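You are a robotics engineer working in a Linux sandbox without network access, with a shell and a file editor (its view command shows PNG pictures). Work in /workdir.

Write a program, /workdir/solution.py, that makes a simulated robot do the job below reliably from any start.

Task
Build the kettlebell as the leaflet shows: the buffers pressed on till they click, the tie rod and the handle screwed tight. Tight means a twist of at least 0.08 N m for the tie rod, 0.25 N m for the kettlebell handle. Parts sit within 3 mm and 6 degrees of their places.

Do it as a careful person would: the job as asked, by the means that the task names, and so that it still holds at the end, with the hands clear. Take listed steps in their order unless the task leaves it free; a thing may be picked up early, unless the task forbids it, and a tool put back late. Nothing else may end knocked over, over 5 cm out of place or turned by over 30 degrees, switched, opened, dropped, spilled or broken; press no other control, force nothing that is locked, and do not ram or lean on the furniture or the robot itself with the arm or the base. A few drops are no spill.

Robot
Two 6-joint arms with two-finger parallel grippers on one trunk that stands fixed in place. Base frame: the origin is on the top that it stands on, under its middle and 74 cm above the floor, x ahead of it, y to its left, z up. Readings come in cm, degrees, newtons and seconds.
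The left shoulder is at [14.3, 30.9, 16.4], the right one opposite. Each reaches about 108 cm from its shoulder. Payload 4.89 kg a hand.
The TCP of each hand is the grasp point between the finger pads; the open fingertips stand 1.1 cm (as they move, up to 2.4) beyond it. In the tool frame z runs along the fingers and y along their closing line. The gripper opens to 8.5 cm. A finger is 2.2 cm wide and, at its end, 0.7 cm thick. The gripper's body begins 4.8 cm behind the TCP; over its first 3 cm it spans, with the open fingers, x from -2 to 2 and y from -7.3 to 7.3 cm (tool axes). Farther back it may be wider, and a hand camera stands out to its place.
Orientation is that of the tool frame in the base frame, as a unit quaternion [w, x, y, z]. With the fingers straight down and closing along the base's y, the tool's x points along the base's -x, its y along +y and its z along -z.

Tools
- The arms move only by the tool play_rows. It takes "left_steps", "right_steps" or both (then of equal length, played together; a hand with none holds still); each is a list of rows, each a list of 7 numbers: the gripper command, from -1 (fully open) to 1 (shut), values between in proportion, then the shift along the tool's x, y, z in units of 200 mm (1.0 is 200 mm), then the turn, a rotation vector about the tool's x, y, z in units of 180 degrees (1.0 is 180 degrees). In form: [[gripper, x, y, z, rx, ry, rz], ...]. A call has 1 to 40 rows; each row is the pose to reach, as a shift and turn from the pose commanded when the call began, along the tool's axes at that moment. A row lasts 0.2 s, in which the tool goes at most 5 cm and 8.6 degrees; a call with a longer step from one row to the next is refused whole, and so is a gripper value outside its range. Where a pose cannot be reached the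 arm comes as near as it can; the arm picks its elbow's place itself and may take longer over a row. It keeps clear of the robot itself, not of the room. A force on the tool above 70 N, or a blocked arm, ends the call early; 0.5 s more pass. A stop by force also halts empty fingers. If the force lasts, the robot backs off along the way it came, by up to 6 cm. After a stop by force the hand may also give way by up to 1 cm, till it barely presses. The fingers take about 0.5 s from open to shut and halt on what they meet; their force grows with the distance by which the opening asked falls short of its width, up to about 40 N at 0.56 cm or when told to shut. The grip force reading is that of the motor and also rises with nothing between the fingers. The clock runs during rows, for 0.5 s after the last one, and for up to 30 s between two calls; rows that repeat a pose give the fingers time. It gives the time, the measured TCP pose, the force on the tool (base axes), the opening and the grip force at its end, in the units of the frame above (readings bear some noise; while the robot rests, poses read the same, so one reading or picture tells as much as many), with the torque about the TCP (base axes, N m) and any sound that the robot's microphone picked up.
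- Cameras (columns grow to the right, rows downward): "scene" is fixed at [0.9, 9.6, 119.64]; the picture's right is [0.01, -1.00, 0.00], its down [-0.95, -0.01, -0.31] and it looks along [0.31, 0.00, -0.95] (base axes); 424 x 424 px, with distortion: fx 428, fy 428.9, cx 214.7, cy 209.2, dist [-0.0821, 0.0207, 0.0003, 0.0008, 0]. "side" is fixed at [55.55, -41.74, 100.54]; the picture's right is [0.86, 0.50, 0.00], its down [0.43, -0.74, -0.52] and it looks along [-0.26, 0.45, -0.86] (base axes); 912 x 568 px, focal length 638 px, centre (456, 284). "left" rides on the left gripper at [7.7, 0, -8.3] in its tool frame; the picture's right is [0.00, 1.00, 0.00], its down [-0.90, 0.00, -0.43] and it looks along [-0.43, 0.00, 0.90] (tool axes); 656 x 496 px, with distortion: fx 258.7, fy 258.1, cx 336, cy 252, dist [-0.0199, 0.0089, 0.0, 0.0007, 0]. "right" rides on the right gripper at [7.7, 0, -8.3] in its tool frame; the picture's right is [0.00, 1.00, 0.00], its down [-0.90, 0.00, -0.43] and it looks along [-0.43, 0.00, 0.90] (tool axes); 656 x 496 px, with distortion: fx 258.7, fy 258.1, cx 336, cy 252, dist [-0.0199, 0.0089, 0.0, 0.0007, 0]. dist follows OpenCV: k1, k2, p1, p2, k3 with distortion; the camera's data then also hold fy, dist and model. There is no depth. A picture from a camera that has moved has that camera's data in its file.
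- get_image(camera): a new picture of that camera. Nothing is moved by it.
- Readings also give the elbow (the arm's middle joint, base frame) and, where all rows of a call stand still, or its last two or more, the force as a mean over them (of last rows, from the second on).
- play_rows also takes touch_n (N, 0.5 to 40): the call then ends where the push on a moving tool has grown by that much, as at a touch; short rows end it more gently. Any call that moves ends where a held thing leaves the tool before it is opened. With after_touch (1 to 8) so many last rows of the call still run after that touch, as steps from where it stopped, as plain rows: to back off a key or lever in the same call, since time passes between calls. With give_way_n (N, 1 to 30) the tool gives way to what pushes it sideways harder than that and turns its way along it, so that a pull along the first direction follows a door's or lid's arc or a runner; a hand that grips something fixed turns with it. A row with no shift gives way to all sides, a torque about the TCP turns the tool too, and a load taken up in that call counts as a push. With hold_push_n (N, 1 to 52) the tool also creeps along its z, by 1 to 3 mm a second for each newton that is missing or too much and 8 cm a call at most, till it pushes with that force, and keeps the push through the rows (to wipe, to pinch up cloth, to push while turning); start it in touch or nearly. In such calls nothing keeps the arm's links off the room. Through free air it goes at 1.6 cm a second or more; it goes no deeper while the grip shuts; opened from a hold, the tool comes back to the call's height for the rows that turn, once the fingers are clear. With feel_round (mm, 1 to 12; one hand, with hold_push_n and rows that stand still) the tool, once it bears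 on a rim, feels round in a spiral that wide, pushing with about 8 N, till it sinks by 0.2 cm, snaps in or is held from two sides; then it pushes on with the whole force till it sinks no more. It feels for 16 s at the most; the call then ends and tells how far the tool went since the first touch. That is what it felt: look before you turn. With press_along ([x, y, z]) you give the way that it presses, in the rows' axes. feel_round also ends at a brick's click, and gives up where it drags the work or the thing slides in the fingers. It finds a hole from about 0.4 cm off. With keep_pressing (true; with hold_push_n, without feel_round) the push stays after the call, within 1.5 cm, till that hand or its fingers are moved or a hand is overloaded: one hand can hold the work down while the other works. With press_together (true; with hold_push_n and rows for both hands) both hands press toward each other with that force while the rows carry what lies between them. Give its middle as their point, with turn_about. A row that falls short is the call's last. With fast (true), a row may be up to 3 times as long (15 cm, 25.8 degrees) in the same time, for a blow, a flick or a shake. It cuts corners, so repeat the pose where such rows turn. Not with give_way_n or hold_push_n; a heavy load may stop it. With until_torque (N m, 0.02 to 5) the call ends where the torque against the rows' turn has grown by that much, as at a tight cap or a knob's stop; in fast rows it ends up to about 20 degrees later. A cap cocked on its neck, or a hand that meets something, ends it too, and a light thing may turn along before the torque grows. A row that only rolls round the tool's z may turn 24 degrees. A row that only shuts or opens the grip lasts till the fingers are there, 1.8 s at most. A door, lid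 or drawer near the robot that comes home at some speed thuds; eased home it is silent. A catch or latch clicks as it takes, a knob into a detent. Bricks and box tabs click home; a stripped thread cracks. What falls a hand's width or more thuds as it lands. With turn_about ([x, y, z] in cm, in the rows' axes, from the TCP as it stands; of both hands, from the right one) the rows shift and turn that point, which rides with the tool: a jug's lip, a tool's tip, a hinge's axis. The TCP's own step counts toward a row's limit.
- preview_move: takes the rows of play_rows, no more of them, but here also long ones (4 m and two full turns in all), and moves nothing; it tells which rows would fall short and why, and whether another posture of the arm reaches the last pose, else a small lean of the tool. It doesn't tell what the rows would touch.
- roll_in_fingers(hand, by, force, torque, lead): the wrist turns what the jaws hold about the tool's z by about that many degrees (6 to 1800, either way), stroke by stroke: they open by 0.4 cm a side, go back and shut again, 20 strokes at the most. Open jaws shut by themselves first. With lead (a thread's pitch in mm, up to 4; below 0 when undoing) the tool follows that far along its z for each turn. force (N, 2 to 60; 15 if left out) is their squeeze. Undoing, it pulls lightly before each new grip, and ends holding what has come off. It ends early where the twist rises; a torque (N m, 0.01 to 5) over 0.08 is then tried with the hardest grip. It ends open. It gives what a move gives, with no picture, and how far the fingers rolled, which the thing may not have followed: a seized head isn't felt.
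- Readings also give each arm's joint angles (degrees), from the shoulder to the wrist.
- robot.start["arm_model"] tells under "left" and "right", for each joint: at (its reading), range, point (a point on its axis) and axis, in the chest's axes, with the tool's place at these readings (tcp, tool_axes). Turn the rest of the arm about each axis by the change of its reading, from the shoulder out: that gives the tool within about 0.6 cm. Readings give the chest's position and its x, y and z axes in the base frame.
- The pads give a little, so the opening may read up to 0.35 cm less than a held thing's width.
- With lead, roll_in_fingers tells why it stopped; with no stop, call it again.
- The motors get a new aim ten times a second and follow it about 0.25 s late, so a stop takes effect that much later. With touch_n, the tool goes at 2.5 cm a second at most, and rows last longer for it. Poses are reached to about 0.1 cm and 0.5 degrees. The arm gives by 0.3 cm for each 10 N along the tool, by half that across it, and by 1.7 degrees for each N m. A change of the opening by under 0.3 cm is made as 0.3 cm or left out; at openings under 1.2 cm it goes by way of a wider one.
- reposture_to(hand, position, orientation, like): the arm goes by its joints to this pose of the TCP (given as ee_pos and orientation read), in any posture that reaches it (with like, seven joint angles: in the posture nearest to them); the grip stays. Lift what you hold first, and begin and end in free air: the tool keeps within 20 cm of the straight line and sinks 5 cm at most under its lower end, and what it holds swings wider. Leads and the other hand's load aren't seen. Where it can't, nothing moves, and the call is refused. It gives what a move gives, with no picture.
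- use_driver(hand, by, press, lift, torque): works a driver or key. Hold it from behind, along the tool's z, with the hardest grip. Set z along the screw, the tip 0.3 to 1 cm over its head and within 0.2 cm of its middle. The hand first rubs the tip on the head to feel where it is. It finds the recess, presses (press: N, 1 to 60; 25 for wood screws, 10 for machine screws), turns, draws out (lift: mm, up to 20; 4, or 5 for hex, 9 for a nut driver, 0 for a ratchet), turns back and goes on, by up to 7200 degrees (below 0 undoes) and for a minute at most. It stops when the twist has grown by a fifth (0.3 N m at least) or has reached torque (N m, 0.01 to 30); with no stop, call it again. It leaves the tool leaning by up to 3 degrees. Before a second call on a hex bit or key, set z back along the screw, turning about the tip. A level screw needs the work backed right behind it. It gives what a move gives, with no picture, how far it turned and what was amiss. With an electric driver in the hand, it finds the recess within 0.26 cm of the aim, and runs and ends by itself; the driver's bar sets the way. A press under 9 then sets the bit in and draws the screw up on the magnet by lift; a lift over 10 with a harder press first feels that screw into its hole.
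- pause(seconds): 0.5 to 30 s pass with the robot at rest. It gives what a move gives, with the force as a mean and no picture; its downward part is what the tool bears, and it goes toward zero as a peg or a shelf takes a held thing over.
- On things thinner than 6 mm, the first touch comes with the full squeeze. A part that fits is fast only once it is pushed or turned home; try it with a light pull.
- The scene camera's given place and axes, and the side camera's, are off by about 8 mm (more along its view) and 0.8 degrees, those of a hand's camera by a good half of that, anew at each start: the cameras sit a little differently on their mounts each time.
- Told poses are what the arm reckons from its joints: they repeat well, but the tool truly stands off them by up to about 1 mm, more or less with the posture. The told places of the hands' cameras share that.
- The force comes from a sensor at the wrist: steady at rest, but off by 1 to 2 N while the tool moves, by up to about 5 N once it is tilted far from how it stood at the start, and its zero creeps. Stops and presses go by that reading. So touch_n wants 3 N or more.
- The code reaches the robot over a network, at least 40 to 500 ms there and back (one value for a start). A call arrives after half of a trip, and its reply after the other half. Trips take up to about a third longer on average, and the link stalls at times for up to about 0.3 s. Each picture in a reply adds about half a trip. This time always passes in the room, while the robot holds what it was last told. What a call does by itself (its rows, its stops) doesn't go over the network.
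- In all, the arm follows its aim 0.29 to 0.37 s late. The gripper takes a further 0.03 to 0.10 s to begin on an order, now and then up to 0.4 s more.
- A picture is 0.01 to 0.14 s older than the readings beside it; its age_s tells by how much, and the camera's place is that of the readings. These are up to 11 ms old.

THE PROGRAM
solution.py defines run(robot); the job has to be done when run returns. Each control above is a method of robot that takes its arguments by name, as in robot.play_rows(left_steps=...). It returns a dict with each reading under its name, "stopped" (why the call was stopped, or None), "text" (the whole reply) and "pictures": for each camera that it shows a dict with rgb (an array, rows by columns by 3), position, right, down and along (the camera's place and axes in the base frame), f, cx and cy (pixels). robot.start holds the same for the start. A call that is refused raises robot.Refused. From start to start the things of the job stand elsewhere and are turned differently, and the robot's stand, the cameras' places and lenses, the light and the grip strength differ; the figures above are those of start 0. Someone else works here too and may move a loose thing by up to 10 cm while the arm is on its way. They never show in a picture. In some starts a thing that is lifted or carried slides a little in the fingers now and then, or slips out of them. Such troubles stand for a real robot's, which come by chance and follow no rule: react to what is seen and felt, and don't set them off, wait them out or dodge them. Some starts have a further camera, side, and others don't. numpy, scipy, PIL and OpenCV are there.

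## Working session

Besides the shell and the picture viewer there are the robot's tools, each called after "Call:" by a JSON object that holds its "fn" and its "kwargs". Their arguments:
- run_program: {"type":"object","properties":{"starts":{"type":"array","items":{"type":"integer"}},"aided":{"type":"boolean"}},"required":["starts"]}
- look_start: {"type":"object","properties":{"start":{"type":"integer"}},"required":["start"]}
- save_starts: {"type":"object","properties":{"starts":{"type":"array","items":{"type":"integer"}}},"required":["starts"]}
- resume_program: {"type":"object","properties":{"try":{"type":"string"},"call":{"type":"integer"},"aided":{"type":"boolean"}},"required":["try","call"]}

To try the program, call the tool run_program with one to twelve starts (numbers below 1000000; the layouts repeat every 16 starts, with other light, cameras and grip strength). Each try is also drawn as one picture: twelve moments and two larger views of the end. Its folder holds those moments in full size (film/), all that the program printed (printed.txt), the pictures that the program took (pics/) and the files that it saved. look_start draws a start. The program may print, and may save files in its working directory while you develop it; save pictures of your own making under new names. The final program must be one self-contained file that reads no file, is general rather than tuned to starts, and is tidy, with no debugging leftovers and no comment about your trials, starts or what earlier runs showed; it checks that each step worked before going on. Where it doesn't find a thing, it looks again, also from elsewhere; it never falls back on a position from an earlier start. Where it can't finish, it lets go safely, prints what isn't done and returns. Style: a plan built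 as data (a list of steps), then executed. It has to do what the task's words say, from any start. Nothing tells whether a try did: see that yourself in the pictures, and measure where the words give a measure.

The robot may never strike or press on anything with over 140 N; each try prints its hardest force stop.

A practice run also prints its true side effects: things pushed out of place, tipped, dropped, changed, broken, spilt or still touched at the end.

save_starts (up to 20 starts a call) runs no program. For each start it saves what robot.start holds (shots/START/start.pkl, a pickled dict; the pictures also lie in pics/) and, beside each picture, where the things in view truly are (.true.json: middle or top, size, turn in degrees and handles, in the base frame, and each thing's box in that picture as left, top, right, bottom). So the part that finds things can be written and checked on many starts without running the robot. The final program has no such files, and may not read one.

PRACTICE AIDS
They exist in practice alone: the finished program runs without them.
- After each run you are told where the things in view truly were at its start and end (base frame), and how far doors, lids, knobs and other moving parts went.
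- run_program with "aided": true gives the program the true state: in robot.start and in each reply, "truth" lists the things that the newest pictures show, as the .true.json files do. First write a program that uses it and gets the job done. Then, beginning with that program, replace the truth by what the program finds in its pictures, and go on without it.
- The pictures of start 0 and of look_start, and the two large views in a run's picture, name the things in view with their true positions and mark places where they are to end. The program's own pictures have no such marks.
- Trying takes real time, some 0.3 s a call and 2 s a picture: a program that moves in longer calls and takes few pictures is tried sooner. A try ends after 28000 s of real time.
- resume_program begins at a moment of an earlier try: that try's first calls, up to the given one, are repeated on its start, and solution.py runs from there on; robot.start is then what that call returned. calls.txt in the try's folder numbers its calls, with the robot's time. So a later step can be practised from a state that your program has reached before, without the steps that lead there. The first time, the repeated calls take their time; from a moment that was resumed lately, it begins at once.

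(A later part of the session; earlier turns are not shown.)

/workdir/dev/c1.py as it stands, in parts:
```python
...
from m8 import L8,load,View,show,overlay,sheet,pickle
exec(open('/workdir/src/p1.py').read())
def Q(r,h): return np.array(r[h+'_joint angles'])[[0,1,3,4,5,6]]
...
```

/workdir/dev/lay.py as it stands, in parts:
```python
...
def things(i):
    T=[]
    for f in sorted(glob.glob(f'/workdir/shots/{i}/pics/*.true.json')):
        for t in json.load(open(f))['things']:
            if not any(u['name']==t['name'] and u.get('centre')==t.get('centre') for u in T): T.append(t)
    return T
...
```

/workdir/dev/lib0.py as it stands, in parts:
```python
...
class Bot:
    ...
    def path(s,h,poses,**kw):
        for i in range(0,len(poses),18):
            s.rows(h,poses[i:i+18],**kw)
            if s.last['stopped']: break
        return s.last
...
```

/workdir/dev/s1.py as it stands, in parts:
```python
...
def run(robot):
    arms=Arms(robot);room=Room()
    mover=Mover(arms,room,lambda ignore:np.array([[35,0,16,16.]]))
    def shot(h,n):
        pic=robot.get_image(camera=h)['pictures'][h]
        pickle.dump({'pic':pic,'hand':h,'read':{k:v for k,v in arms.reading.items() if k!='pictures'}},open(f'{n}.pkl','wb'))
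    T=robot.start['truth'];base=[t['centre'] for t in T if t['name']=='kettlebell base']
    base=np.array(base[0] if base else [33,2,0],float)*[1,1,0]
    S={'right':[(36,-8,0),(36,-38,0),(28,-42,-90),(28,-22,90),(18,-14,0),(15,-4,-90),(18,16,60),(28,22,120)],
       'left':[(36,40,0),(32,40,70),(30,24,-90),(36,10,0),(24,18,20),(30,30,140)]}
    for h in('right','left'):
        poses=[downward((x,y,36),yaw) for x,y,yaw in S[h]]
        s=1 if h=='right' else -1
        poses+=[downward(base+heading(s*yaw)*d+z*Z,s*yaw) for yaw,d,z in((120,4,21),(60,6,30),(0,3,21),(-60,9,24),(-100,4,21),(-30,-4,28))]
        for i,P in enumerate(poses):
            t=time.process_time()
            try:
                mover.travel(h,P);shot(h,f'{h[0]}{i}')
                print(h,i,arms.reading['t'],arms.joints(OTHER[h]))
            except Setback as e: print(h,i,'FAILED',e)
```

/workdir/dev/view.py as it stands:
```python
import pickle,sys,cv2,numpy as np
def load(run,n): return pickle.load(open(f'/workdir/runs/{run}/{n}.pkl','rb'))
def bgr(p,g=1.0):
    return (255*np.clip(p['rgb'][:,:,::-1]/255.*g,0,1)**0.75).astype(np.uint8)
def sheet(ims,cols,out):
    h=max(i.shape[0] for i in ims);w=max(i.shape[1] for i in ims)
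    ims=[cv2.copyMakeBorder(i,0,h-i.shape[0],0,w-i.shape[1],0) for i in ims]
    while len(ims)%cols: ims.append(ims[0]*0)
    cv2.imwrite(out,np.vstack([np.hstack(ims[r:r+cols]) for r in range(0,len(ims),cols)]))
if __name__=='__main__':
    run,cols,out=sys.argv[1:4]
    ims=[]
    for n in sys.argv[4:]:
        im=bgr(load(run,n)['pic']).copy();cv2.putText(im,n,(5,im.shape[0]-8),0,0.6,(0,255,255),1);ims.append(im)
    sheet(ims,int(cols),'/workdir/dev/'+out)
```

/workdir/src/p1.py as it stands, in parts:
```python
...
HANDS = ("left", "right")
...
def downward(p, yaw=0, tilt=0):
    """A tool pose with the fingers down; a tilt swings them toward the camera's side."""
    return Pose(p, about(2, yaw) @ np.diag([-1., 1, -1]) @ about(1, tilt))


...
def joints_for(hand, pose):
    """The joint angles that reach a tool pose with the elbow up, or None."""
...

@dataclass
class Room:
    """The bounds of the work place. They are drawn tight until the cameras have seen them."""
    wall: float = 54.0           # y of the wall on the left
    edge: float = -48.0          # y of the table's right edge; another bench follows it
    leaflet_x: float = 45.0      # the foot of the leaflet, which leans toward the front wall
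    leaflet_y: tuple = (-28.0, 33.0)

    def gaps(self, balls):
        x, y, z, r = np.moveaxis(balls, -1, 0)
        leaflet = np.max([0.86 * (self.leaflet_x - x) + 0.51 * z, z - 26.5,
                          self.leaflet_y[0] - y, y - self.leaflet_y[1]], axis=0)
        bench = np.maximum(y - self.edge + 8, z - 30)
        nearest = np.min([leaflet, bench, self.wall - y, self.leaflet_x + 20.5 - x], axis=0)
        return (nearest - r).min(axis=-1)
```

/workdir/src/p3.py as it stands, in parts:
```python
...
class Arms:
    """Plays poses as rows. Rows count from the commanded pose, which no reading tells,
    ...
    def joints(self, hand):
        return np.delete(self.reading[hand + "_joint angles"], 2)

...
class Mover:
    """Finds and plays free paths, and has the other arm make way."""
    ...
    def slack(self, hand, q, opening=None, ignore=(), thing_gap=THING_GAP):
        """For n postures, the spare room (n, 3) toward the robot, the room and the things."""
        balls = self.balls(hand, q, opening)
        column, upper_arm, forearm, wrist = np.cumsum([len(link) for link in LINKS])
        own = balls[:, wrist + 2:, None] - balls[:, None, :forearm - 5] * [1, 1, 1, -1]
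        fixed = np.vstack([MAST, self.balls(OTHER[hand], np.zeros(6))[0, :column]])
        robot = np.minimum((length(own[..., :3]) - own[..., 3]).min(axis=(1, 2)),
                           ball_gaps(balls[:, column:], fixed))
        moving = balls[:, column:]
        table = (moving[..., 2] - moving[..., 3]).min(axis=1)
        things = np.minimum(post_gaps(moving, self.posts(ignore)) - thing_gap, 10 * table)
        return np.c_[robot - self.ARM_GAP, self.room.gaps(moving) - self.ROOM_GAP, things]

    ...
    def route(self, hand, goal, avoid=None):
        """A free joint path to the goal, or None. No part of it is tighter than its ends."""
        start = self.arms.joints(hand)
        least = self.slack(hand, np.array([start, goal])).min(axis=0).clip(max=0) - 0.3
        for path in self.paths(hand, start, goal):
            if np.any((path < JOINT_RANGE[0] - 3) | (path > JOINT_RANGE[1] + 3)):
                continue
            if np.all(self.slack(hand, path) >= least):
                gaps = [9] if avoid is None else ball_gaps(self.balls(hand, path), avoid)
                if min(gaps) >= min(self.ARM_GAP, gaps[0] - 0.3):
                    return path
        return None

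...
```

View /workdir/dev/a.png

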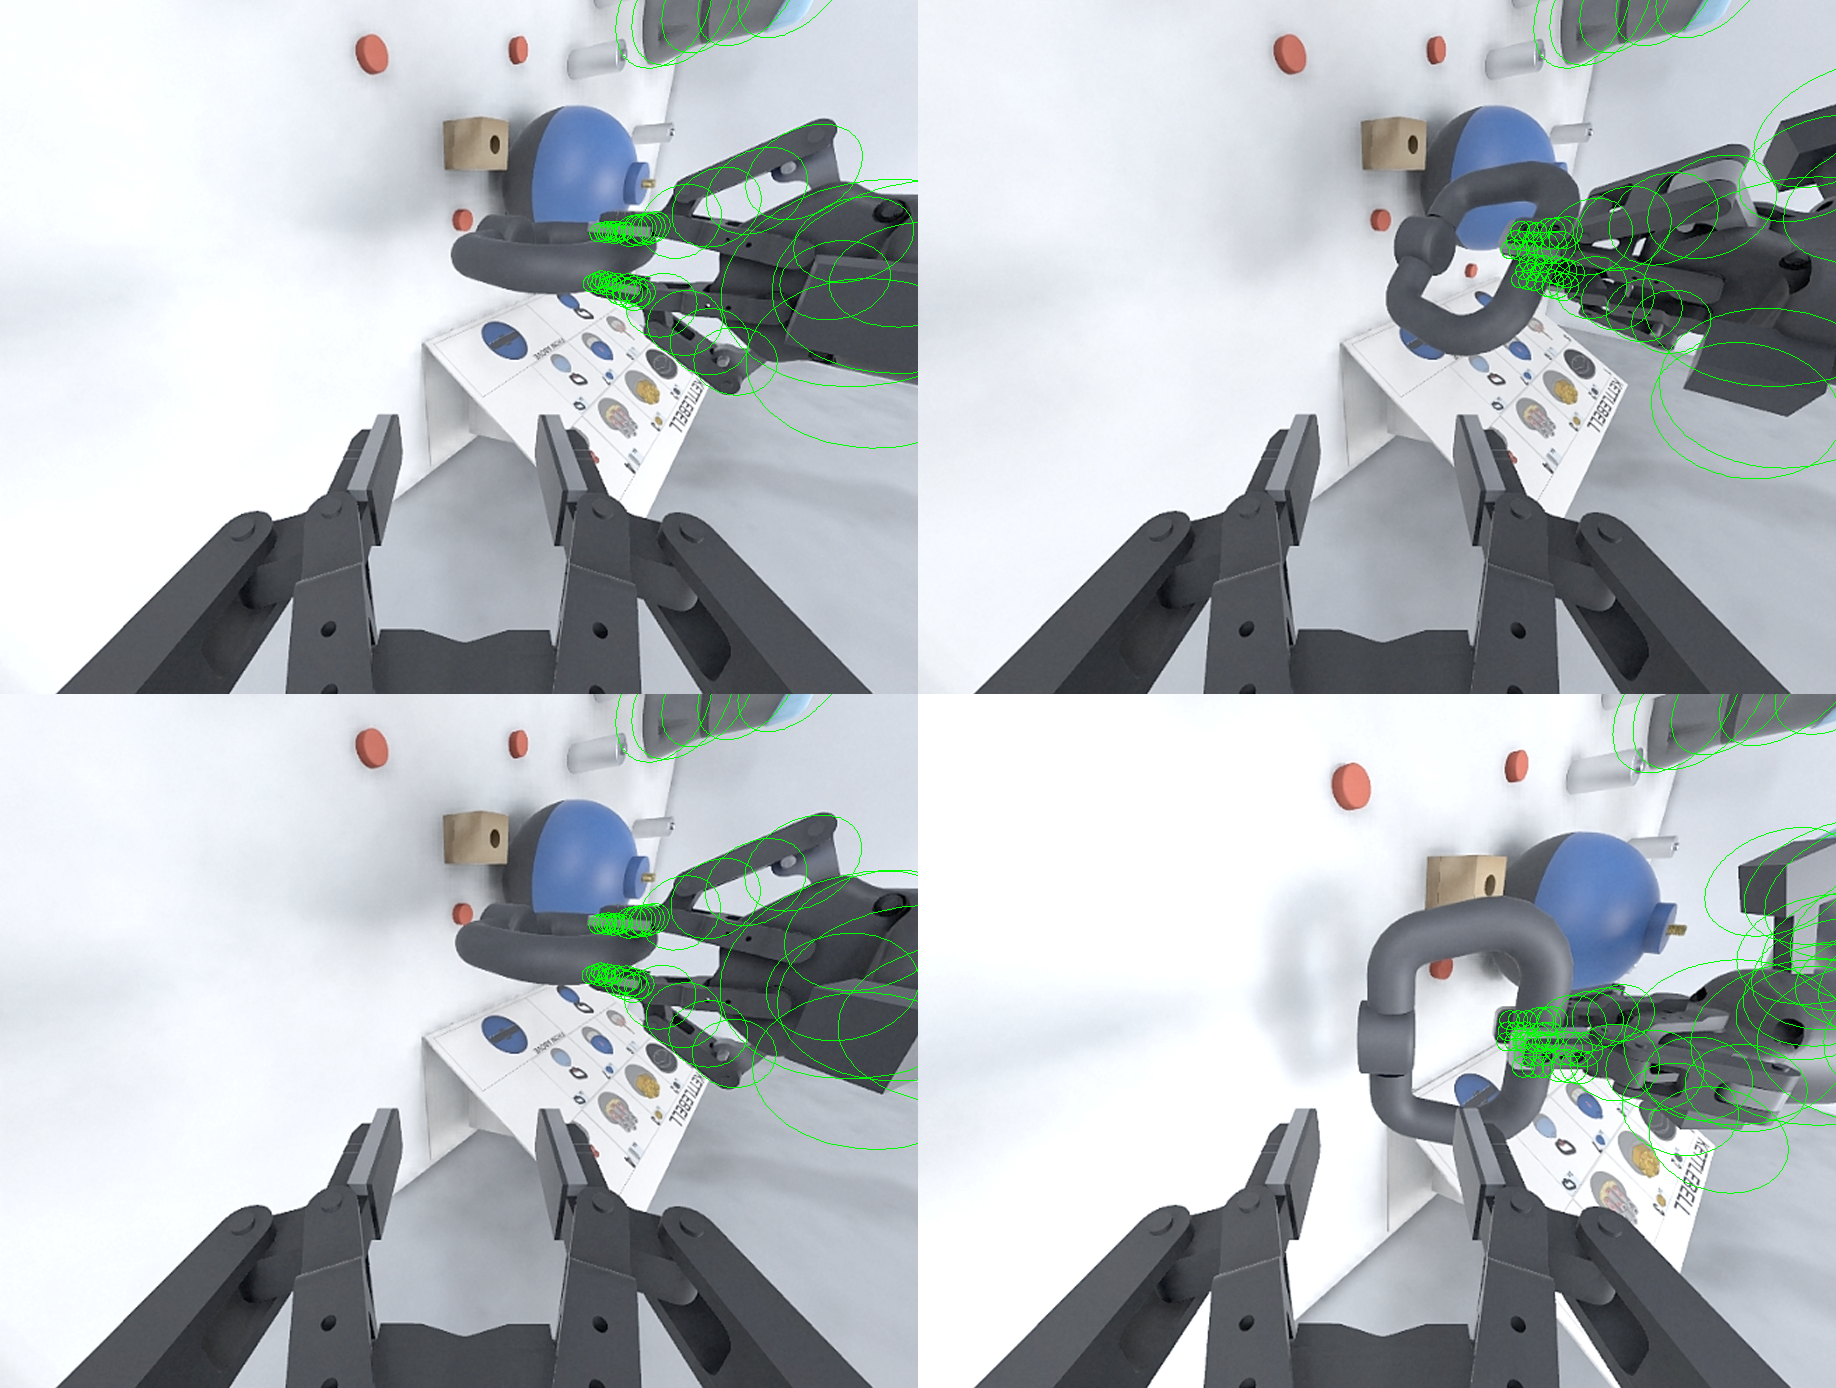

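View /workdir/start0/pics/000_scene.png

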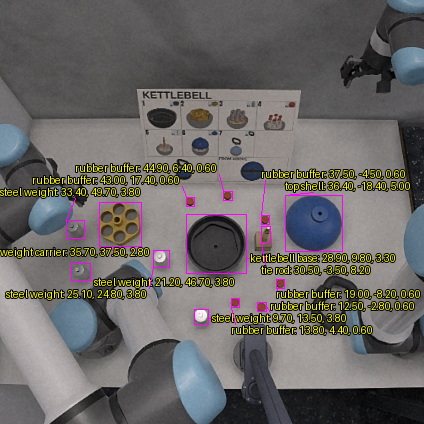

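```bash
cd /workdir && python3 dev/view.py 015_start0 3 a.png r0 r1 r2 r3 r4 r5 r6 r7 l0 l1 l2 l3 
```

```text
(no output)
```

View /workdir/dev/a.png

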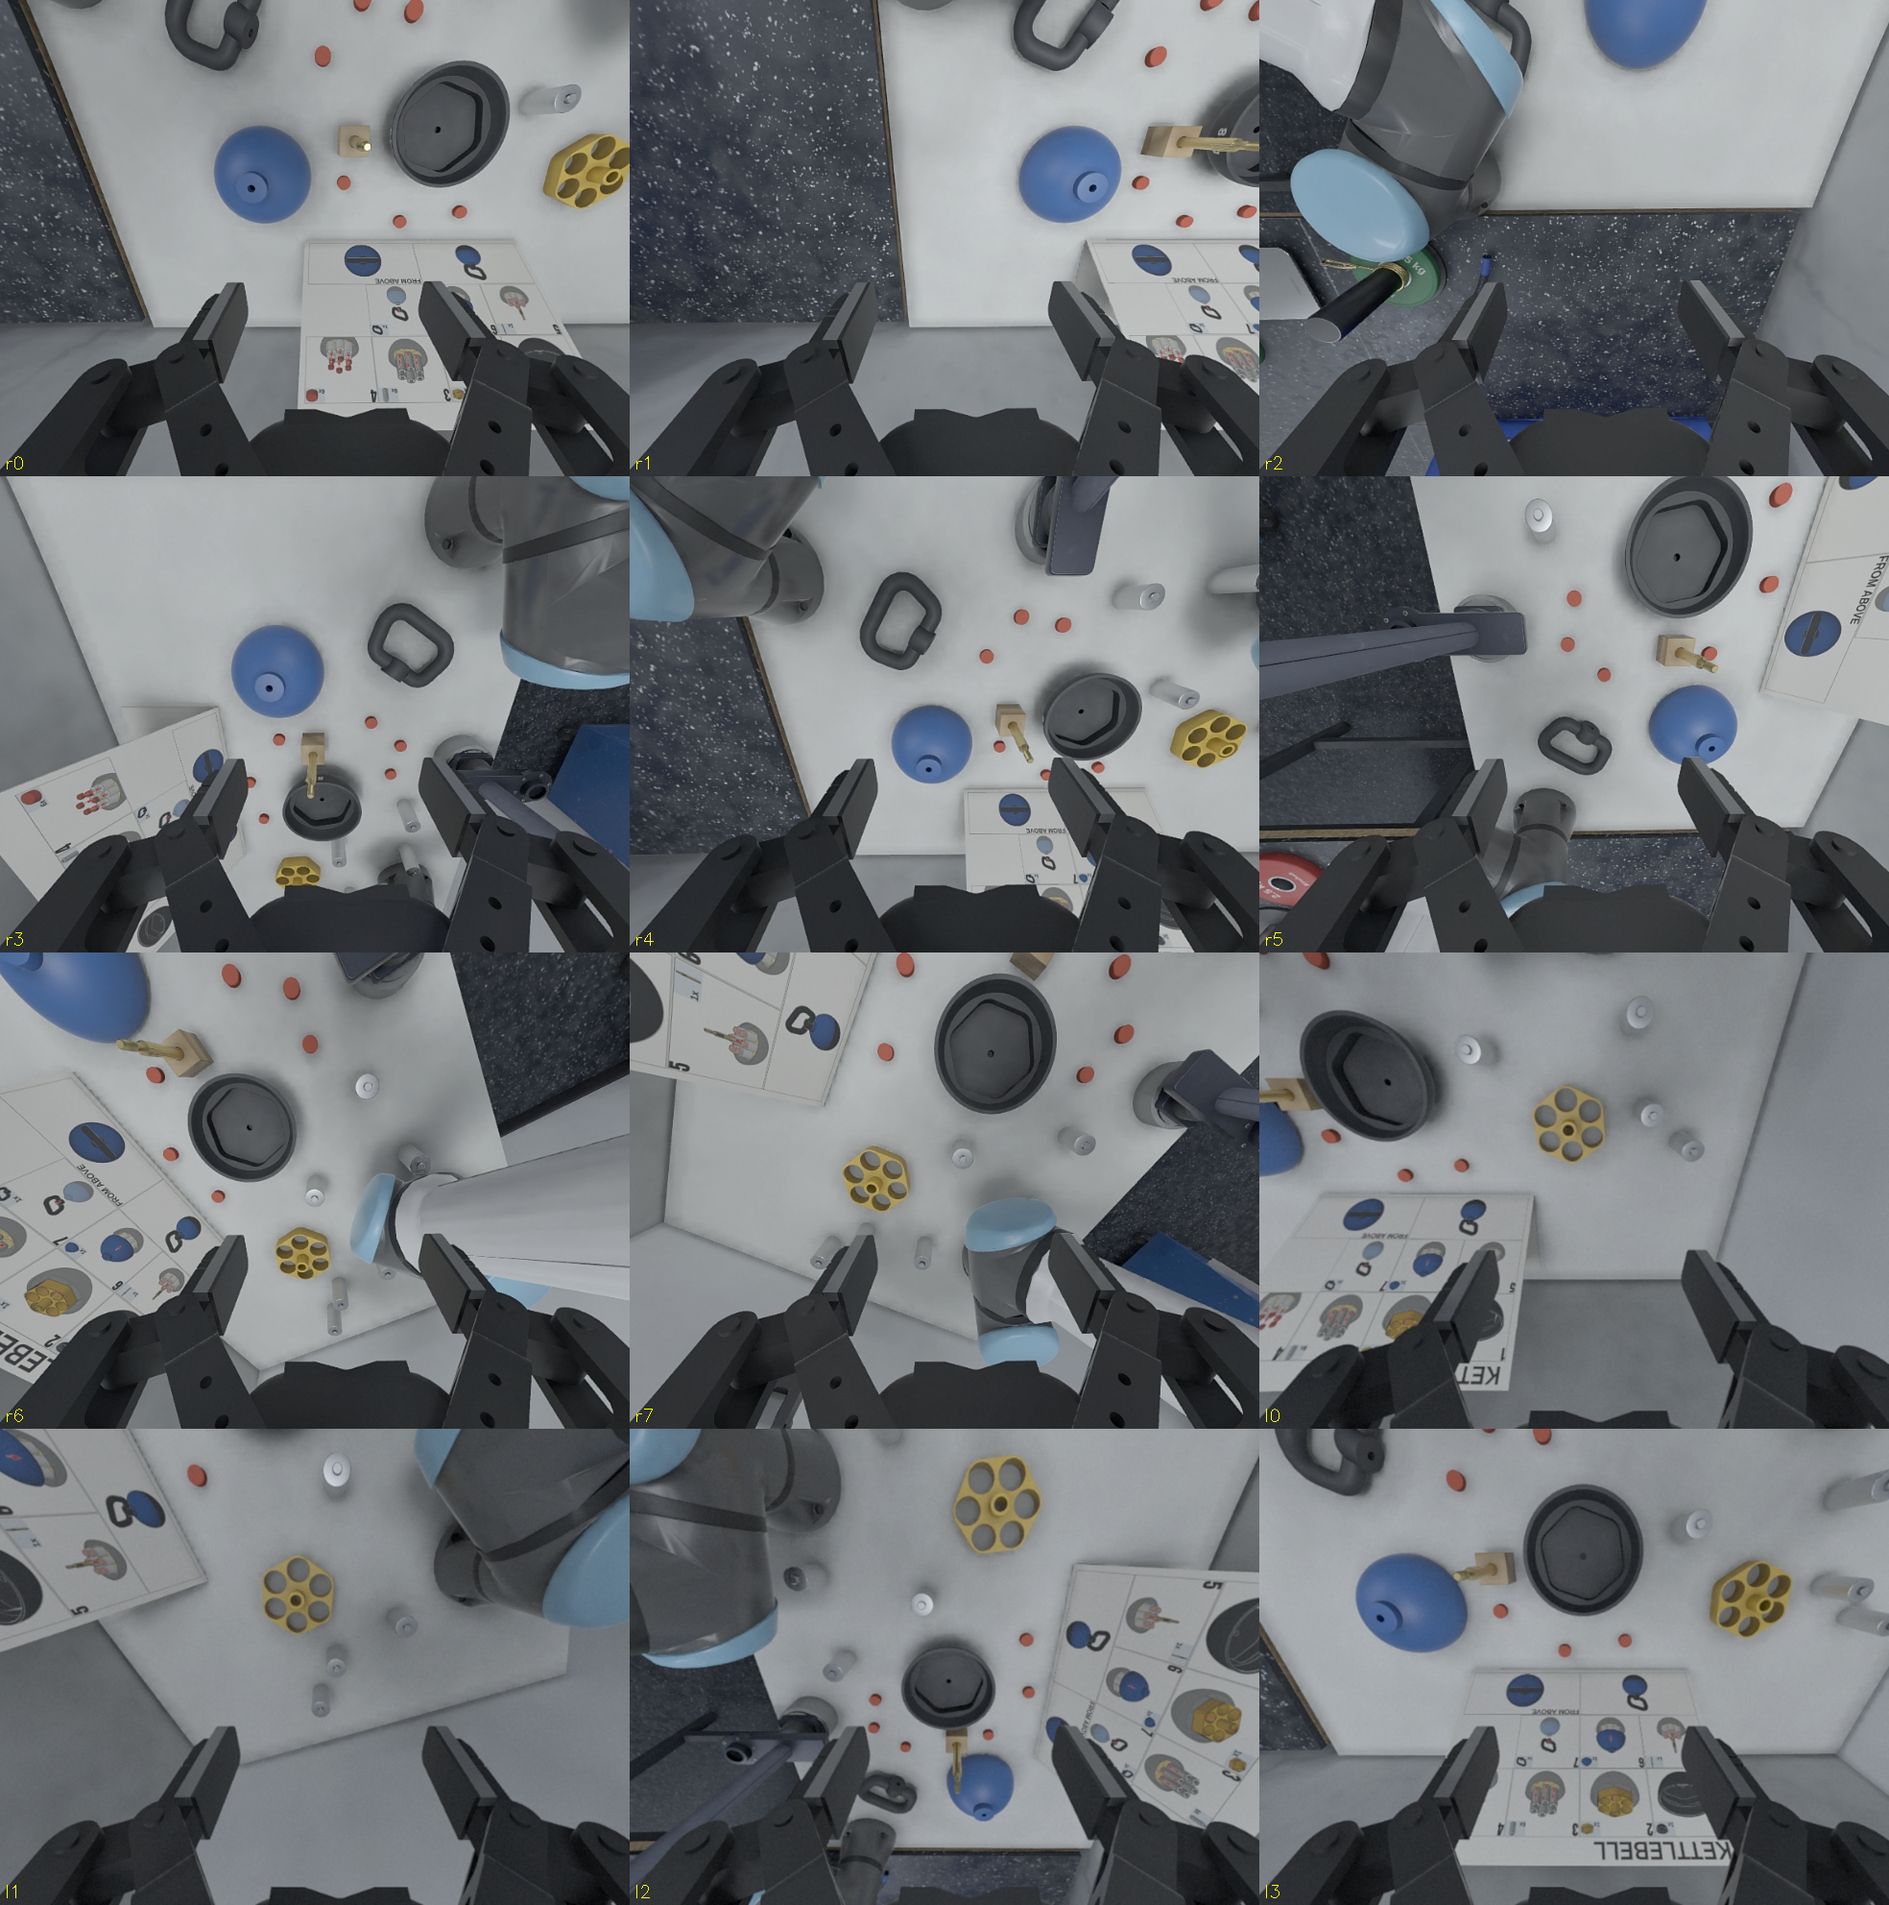

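```bash
cd /workdir && python3 - <<'E'
import re
s=open('src/p1.py').read()
old=s[s.index('@dataclass\nclass Room:'):]
new='''@dataclass
class Room:
    """The bounds of the work place. They are drawn tight until the cameras have seen them."""
    wall: float = 54.0           # y of the wall on the left
    leaflet_x: float = 45.0      # the foot of the leaflet, which leans toward the front wall
    leaflet_y: tuple = (-28.0, 33.0)

    def gaps(self, balls):
        """For each set of balls, its gaps to the leaflet, both walls and the bench on the right."""
        x, y, z, r = np.moveaxis(balls, -1, 0)
        leaflet = np.max([0.86 * (self.leaflet_x - x) + 0.51 * z, z - 26.5,
                          self.leaflet_y[0] - y, y - self.leaflet_y[1]], axis=0)
        gaps = [leaflet, self.wall - y, self.leaflet_x + 20.5 - x, np.maximum(y + 60, z - 30)]
        return (np.array(gaps) - r).min(axis=-1).T
'''
open('src/p1.py','w').write(s.replace(old,new))
s=open('src/p3.py').read()
s=s.replace('''"""For n postures, the spare room (n, 3) toward the robot, the room and the things."""''','''"""For each posture, the spare room toward the robot, the room's bounds and the things."""''')
s=s.replace('''        """A free joint path to the goal, or None. No part of it is tighter than its ends."""
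        start = self.arms.joints(hand)
        least = self.slack(hand, np.array([start, goal])).min(axis=0).clip(max=0) - 0.3
''','''        """A free joint path to the goal, or None. No part of it is tighter than its ends."""
        start = self.arms.joints(hand)
        ends = self.slack(hand, np.array([start, goal]))
        least = ends.min(axis=0).clip(max=0) - 0.3
        if ends[1, :-1].min() < -0.3:
            return None
''')
open('src/p3.py','w').write(s)
s=open('dev/s1.py').read()
s=s.replace("'left':[(36,40,0),(32,40,70),(30,24,-90),(36,10,0),(24,18,20),(30,30,140)]","'left':[(36,40,0),(32,40,70),(34,24,-90),(36,10,0),(22,-4,20),(32,32,140)]")
open('dev/s1.py','w').write(s)
E
cat src/p1.py src/p3.py dev/s1.py > solution.py; python3 - <<'E'
import sys;sys.path.insert(0,'/workdir')
from solution import *
class R: start={h+k:v for h in HANDS for k,v in {'_width':8.5,'_ee_pos':[30,0,30],'_orientation':[0,0,1,0],'_joint angles':[0]*7}.items()}
m=Mover(Arms(R),Room(),lambda i:np.array([[35,0,16,16.]]))
np.set_printoptions(precision=1,suppress=True,linewidth=200)
for x,y,yaw in [(36,40,0),(32,40,70),(34,24,-90),(36,10,0),(22,-4,20),(32,32,140),(28,18,20),(30,36,180),(30,40,-160),(26,10,0),(20,0,0)]:
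    q=joints_for('left',downward((x,y,36),yaw));print(x,y,yaw,q,None if q is None else m.slack('left',q))
E
```

```text
36 40 0 [-22.7 -30.6 110.   79.4  90.  -22.7] [[ 7.9 22.5 -1.5 20.  71.4 11. ]]
32 40 70 [-26.5 -37.  112.4  75.4  90.   43.5] [[ 5.1 23.8 -0.5 25.1 68.8 10.8]]
34 24 -90 [  9.  -25.6 107.6  82.   90.  -81. ] [[12.5 22.1  2.6 22.8 74.5 16.5]]
36 10 0 [ 29.1 -10.   97.2  87.2  90.   29.1] [[12.7 22.5  1.8 20.  61.2 16.9]]
22 -4 20 [54.9 -3.2 91.2 88.  90.  74.9] [[12.8 34.4  3.2 31.5 47.6 16.9]]
32 32 140 [ -7.7 -34.1 111.4  77.3  90.  132.3] [[11.8 24.8  3.  23.2 75.4 13. ]]
28 18 20 [ 23.2 -26.7 108.1  81.4  90.   43.2] [[12.5 29.2 -2.1 27.8 69.6 16.9]]
30 36 180 [-18.8 -39.2 113.1  73.9  90.  161.2] [[ 7.6 26.   1.5 24.1 70.7 11.4]]
30 40 -160 None None
26 10 0 [ 37.2 -18.9 103.6  84.7  90.   37.2] [[12.6 31.1 -3.  30.  61.2 16.9]]
20 0 0 [53.9 -9.4 96.7 87.3 90.  53.9] [[12.7 36.2 -0.5 33.7 51.2 16.9]]
```

```bash
cd /workdir && sed -i "s/'left':\[(36,40,0),(32,40,70)/'left':[(42,38,0),(36,38,70)/" dev/s1.py && cat src/p1.py src/p3.py dev/s1.py > solution.py
```

```text
(no output)
```

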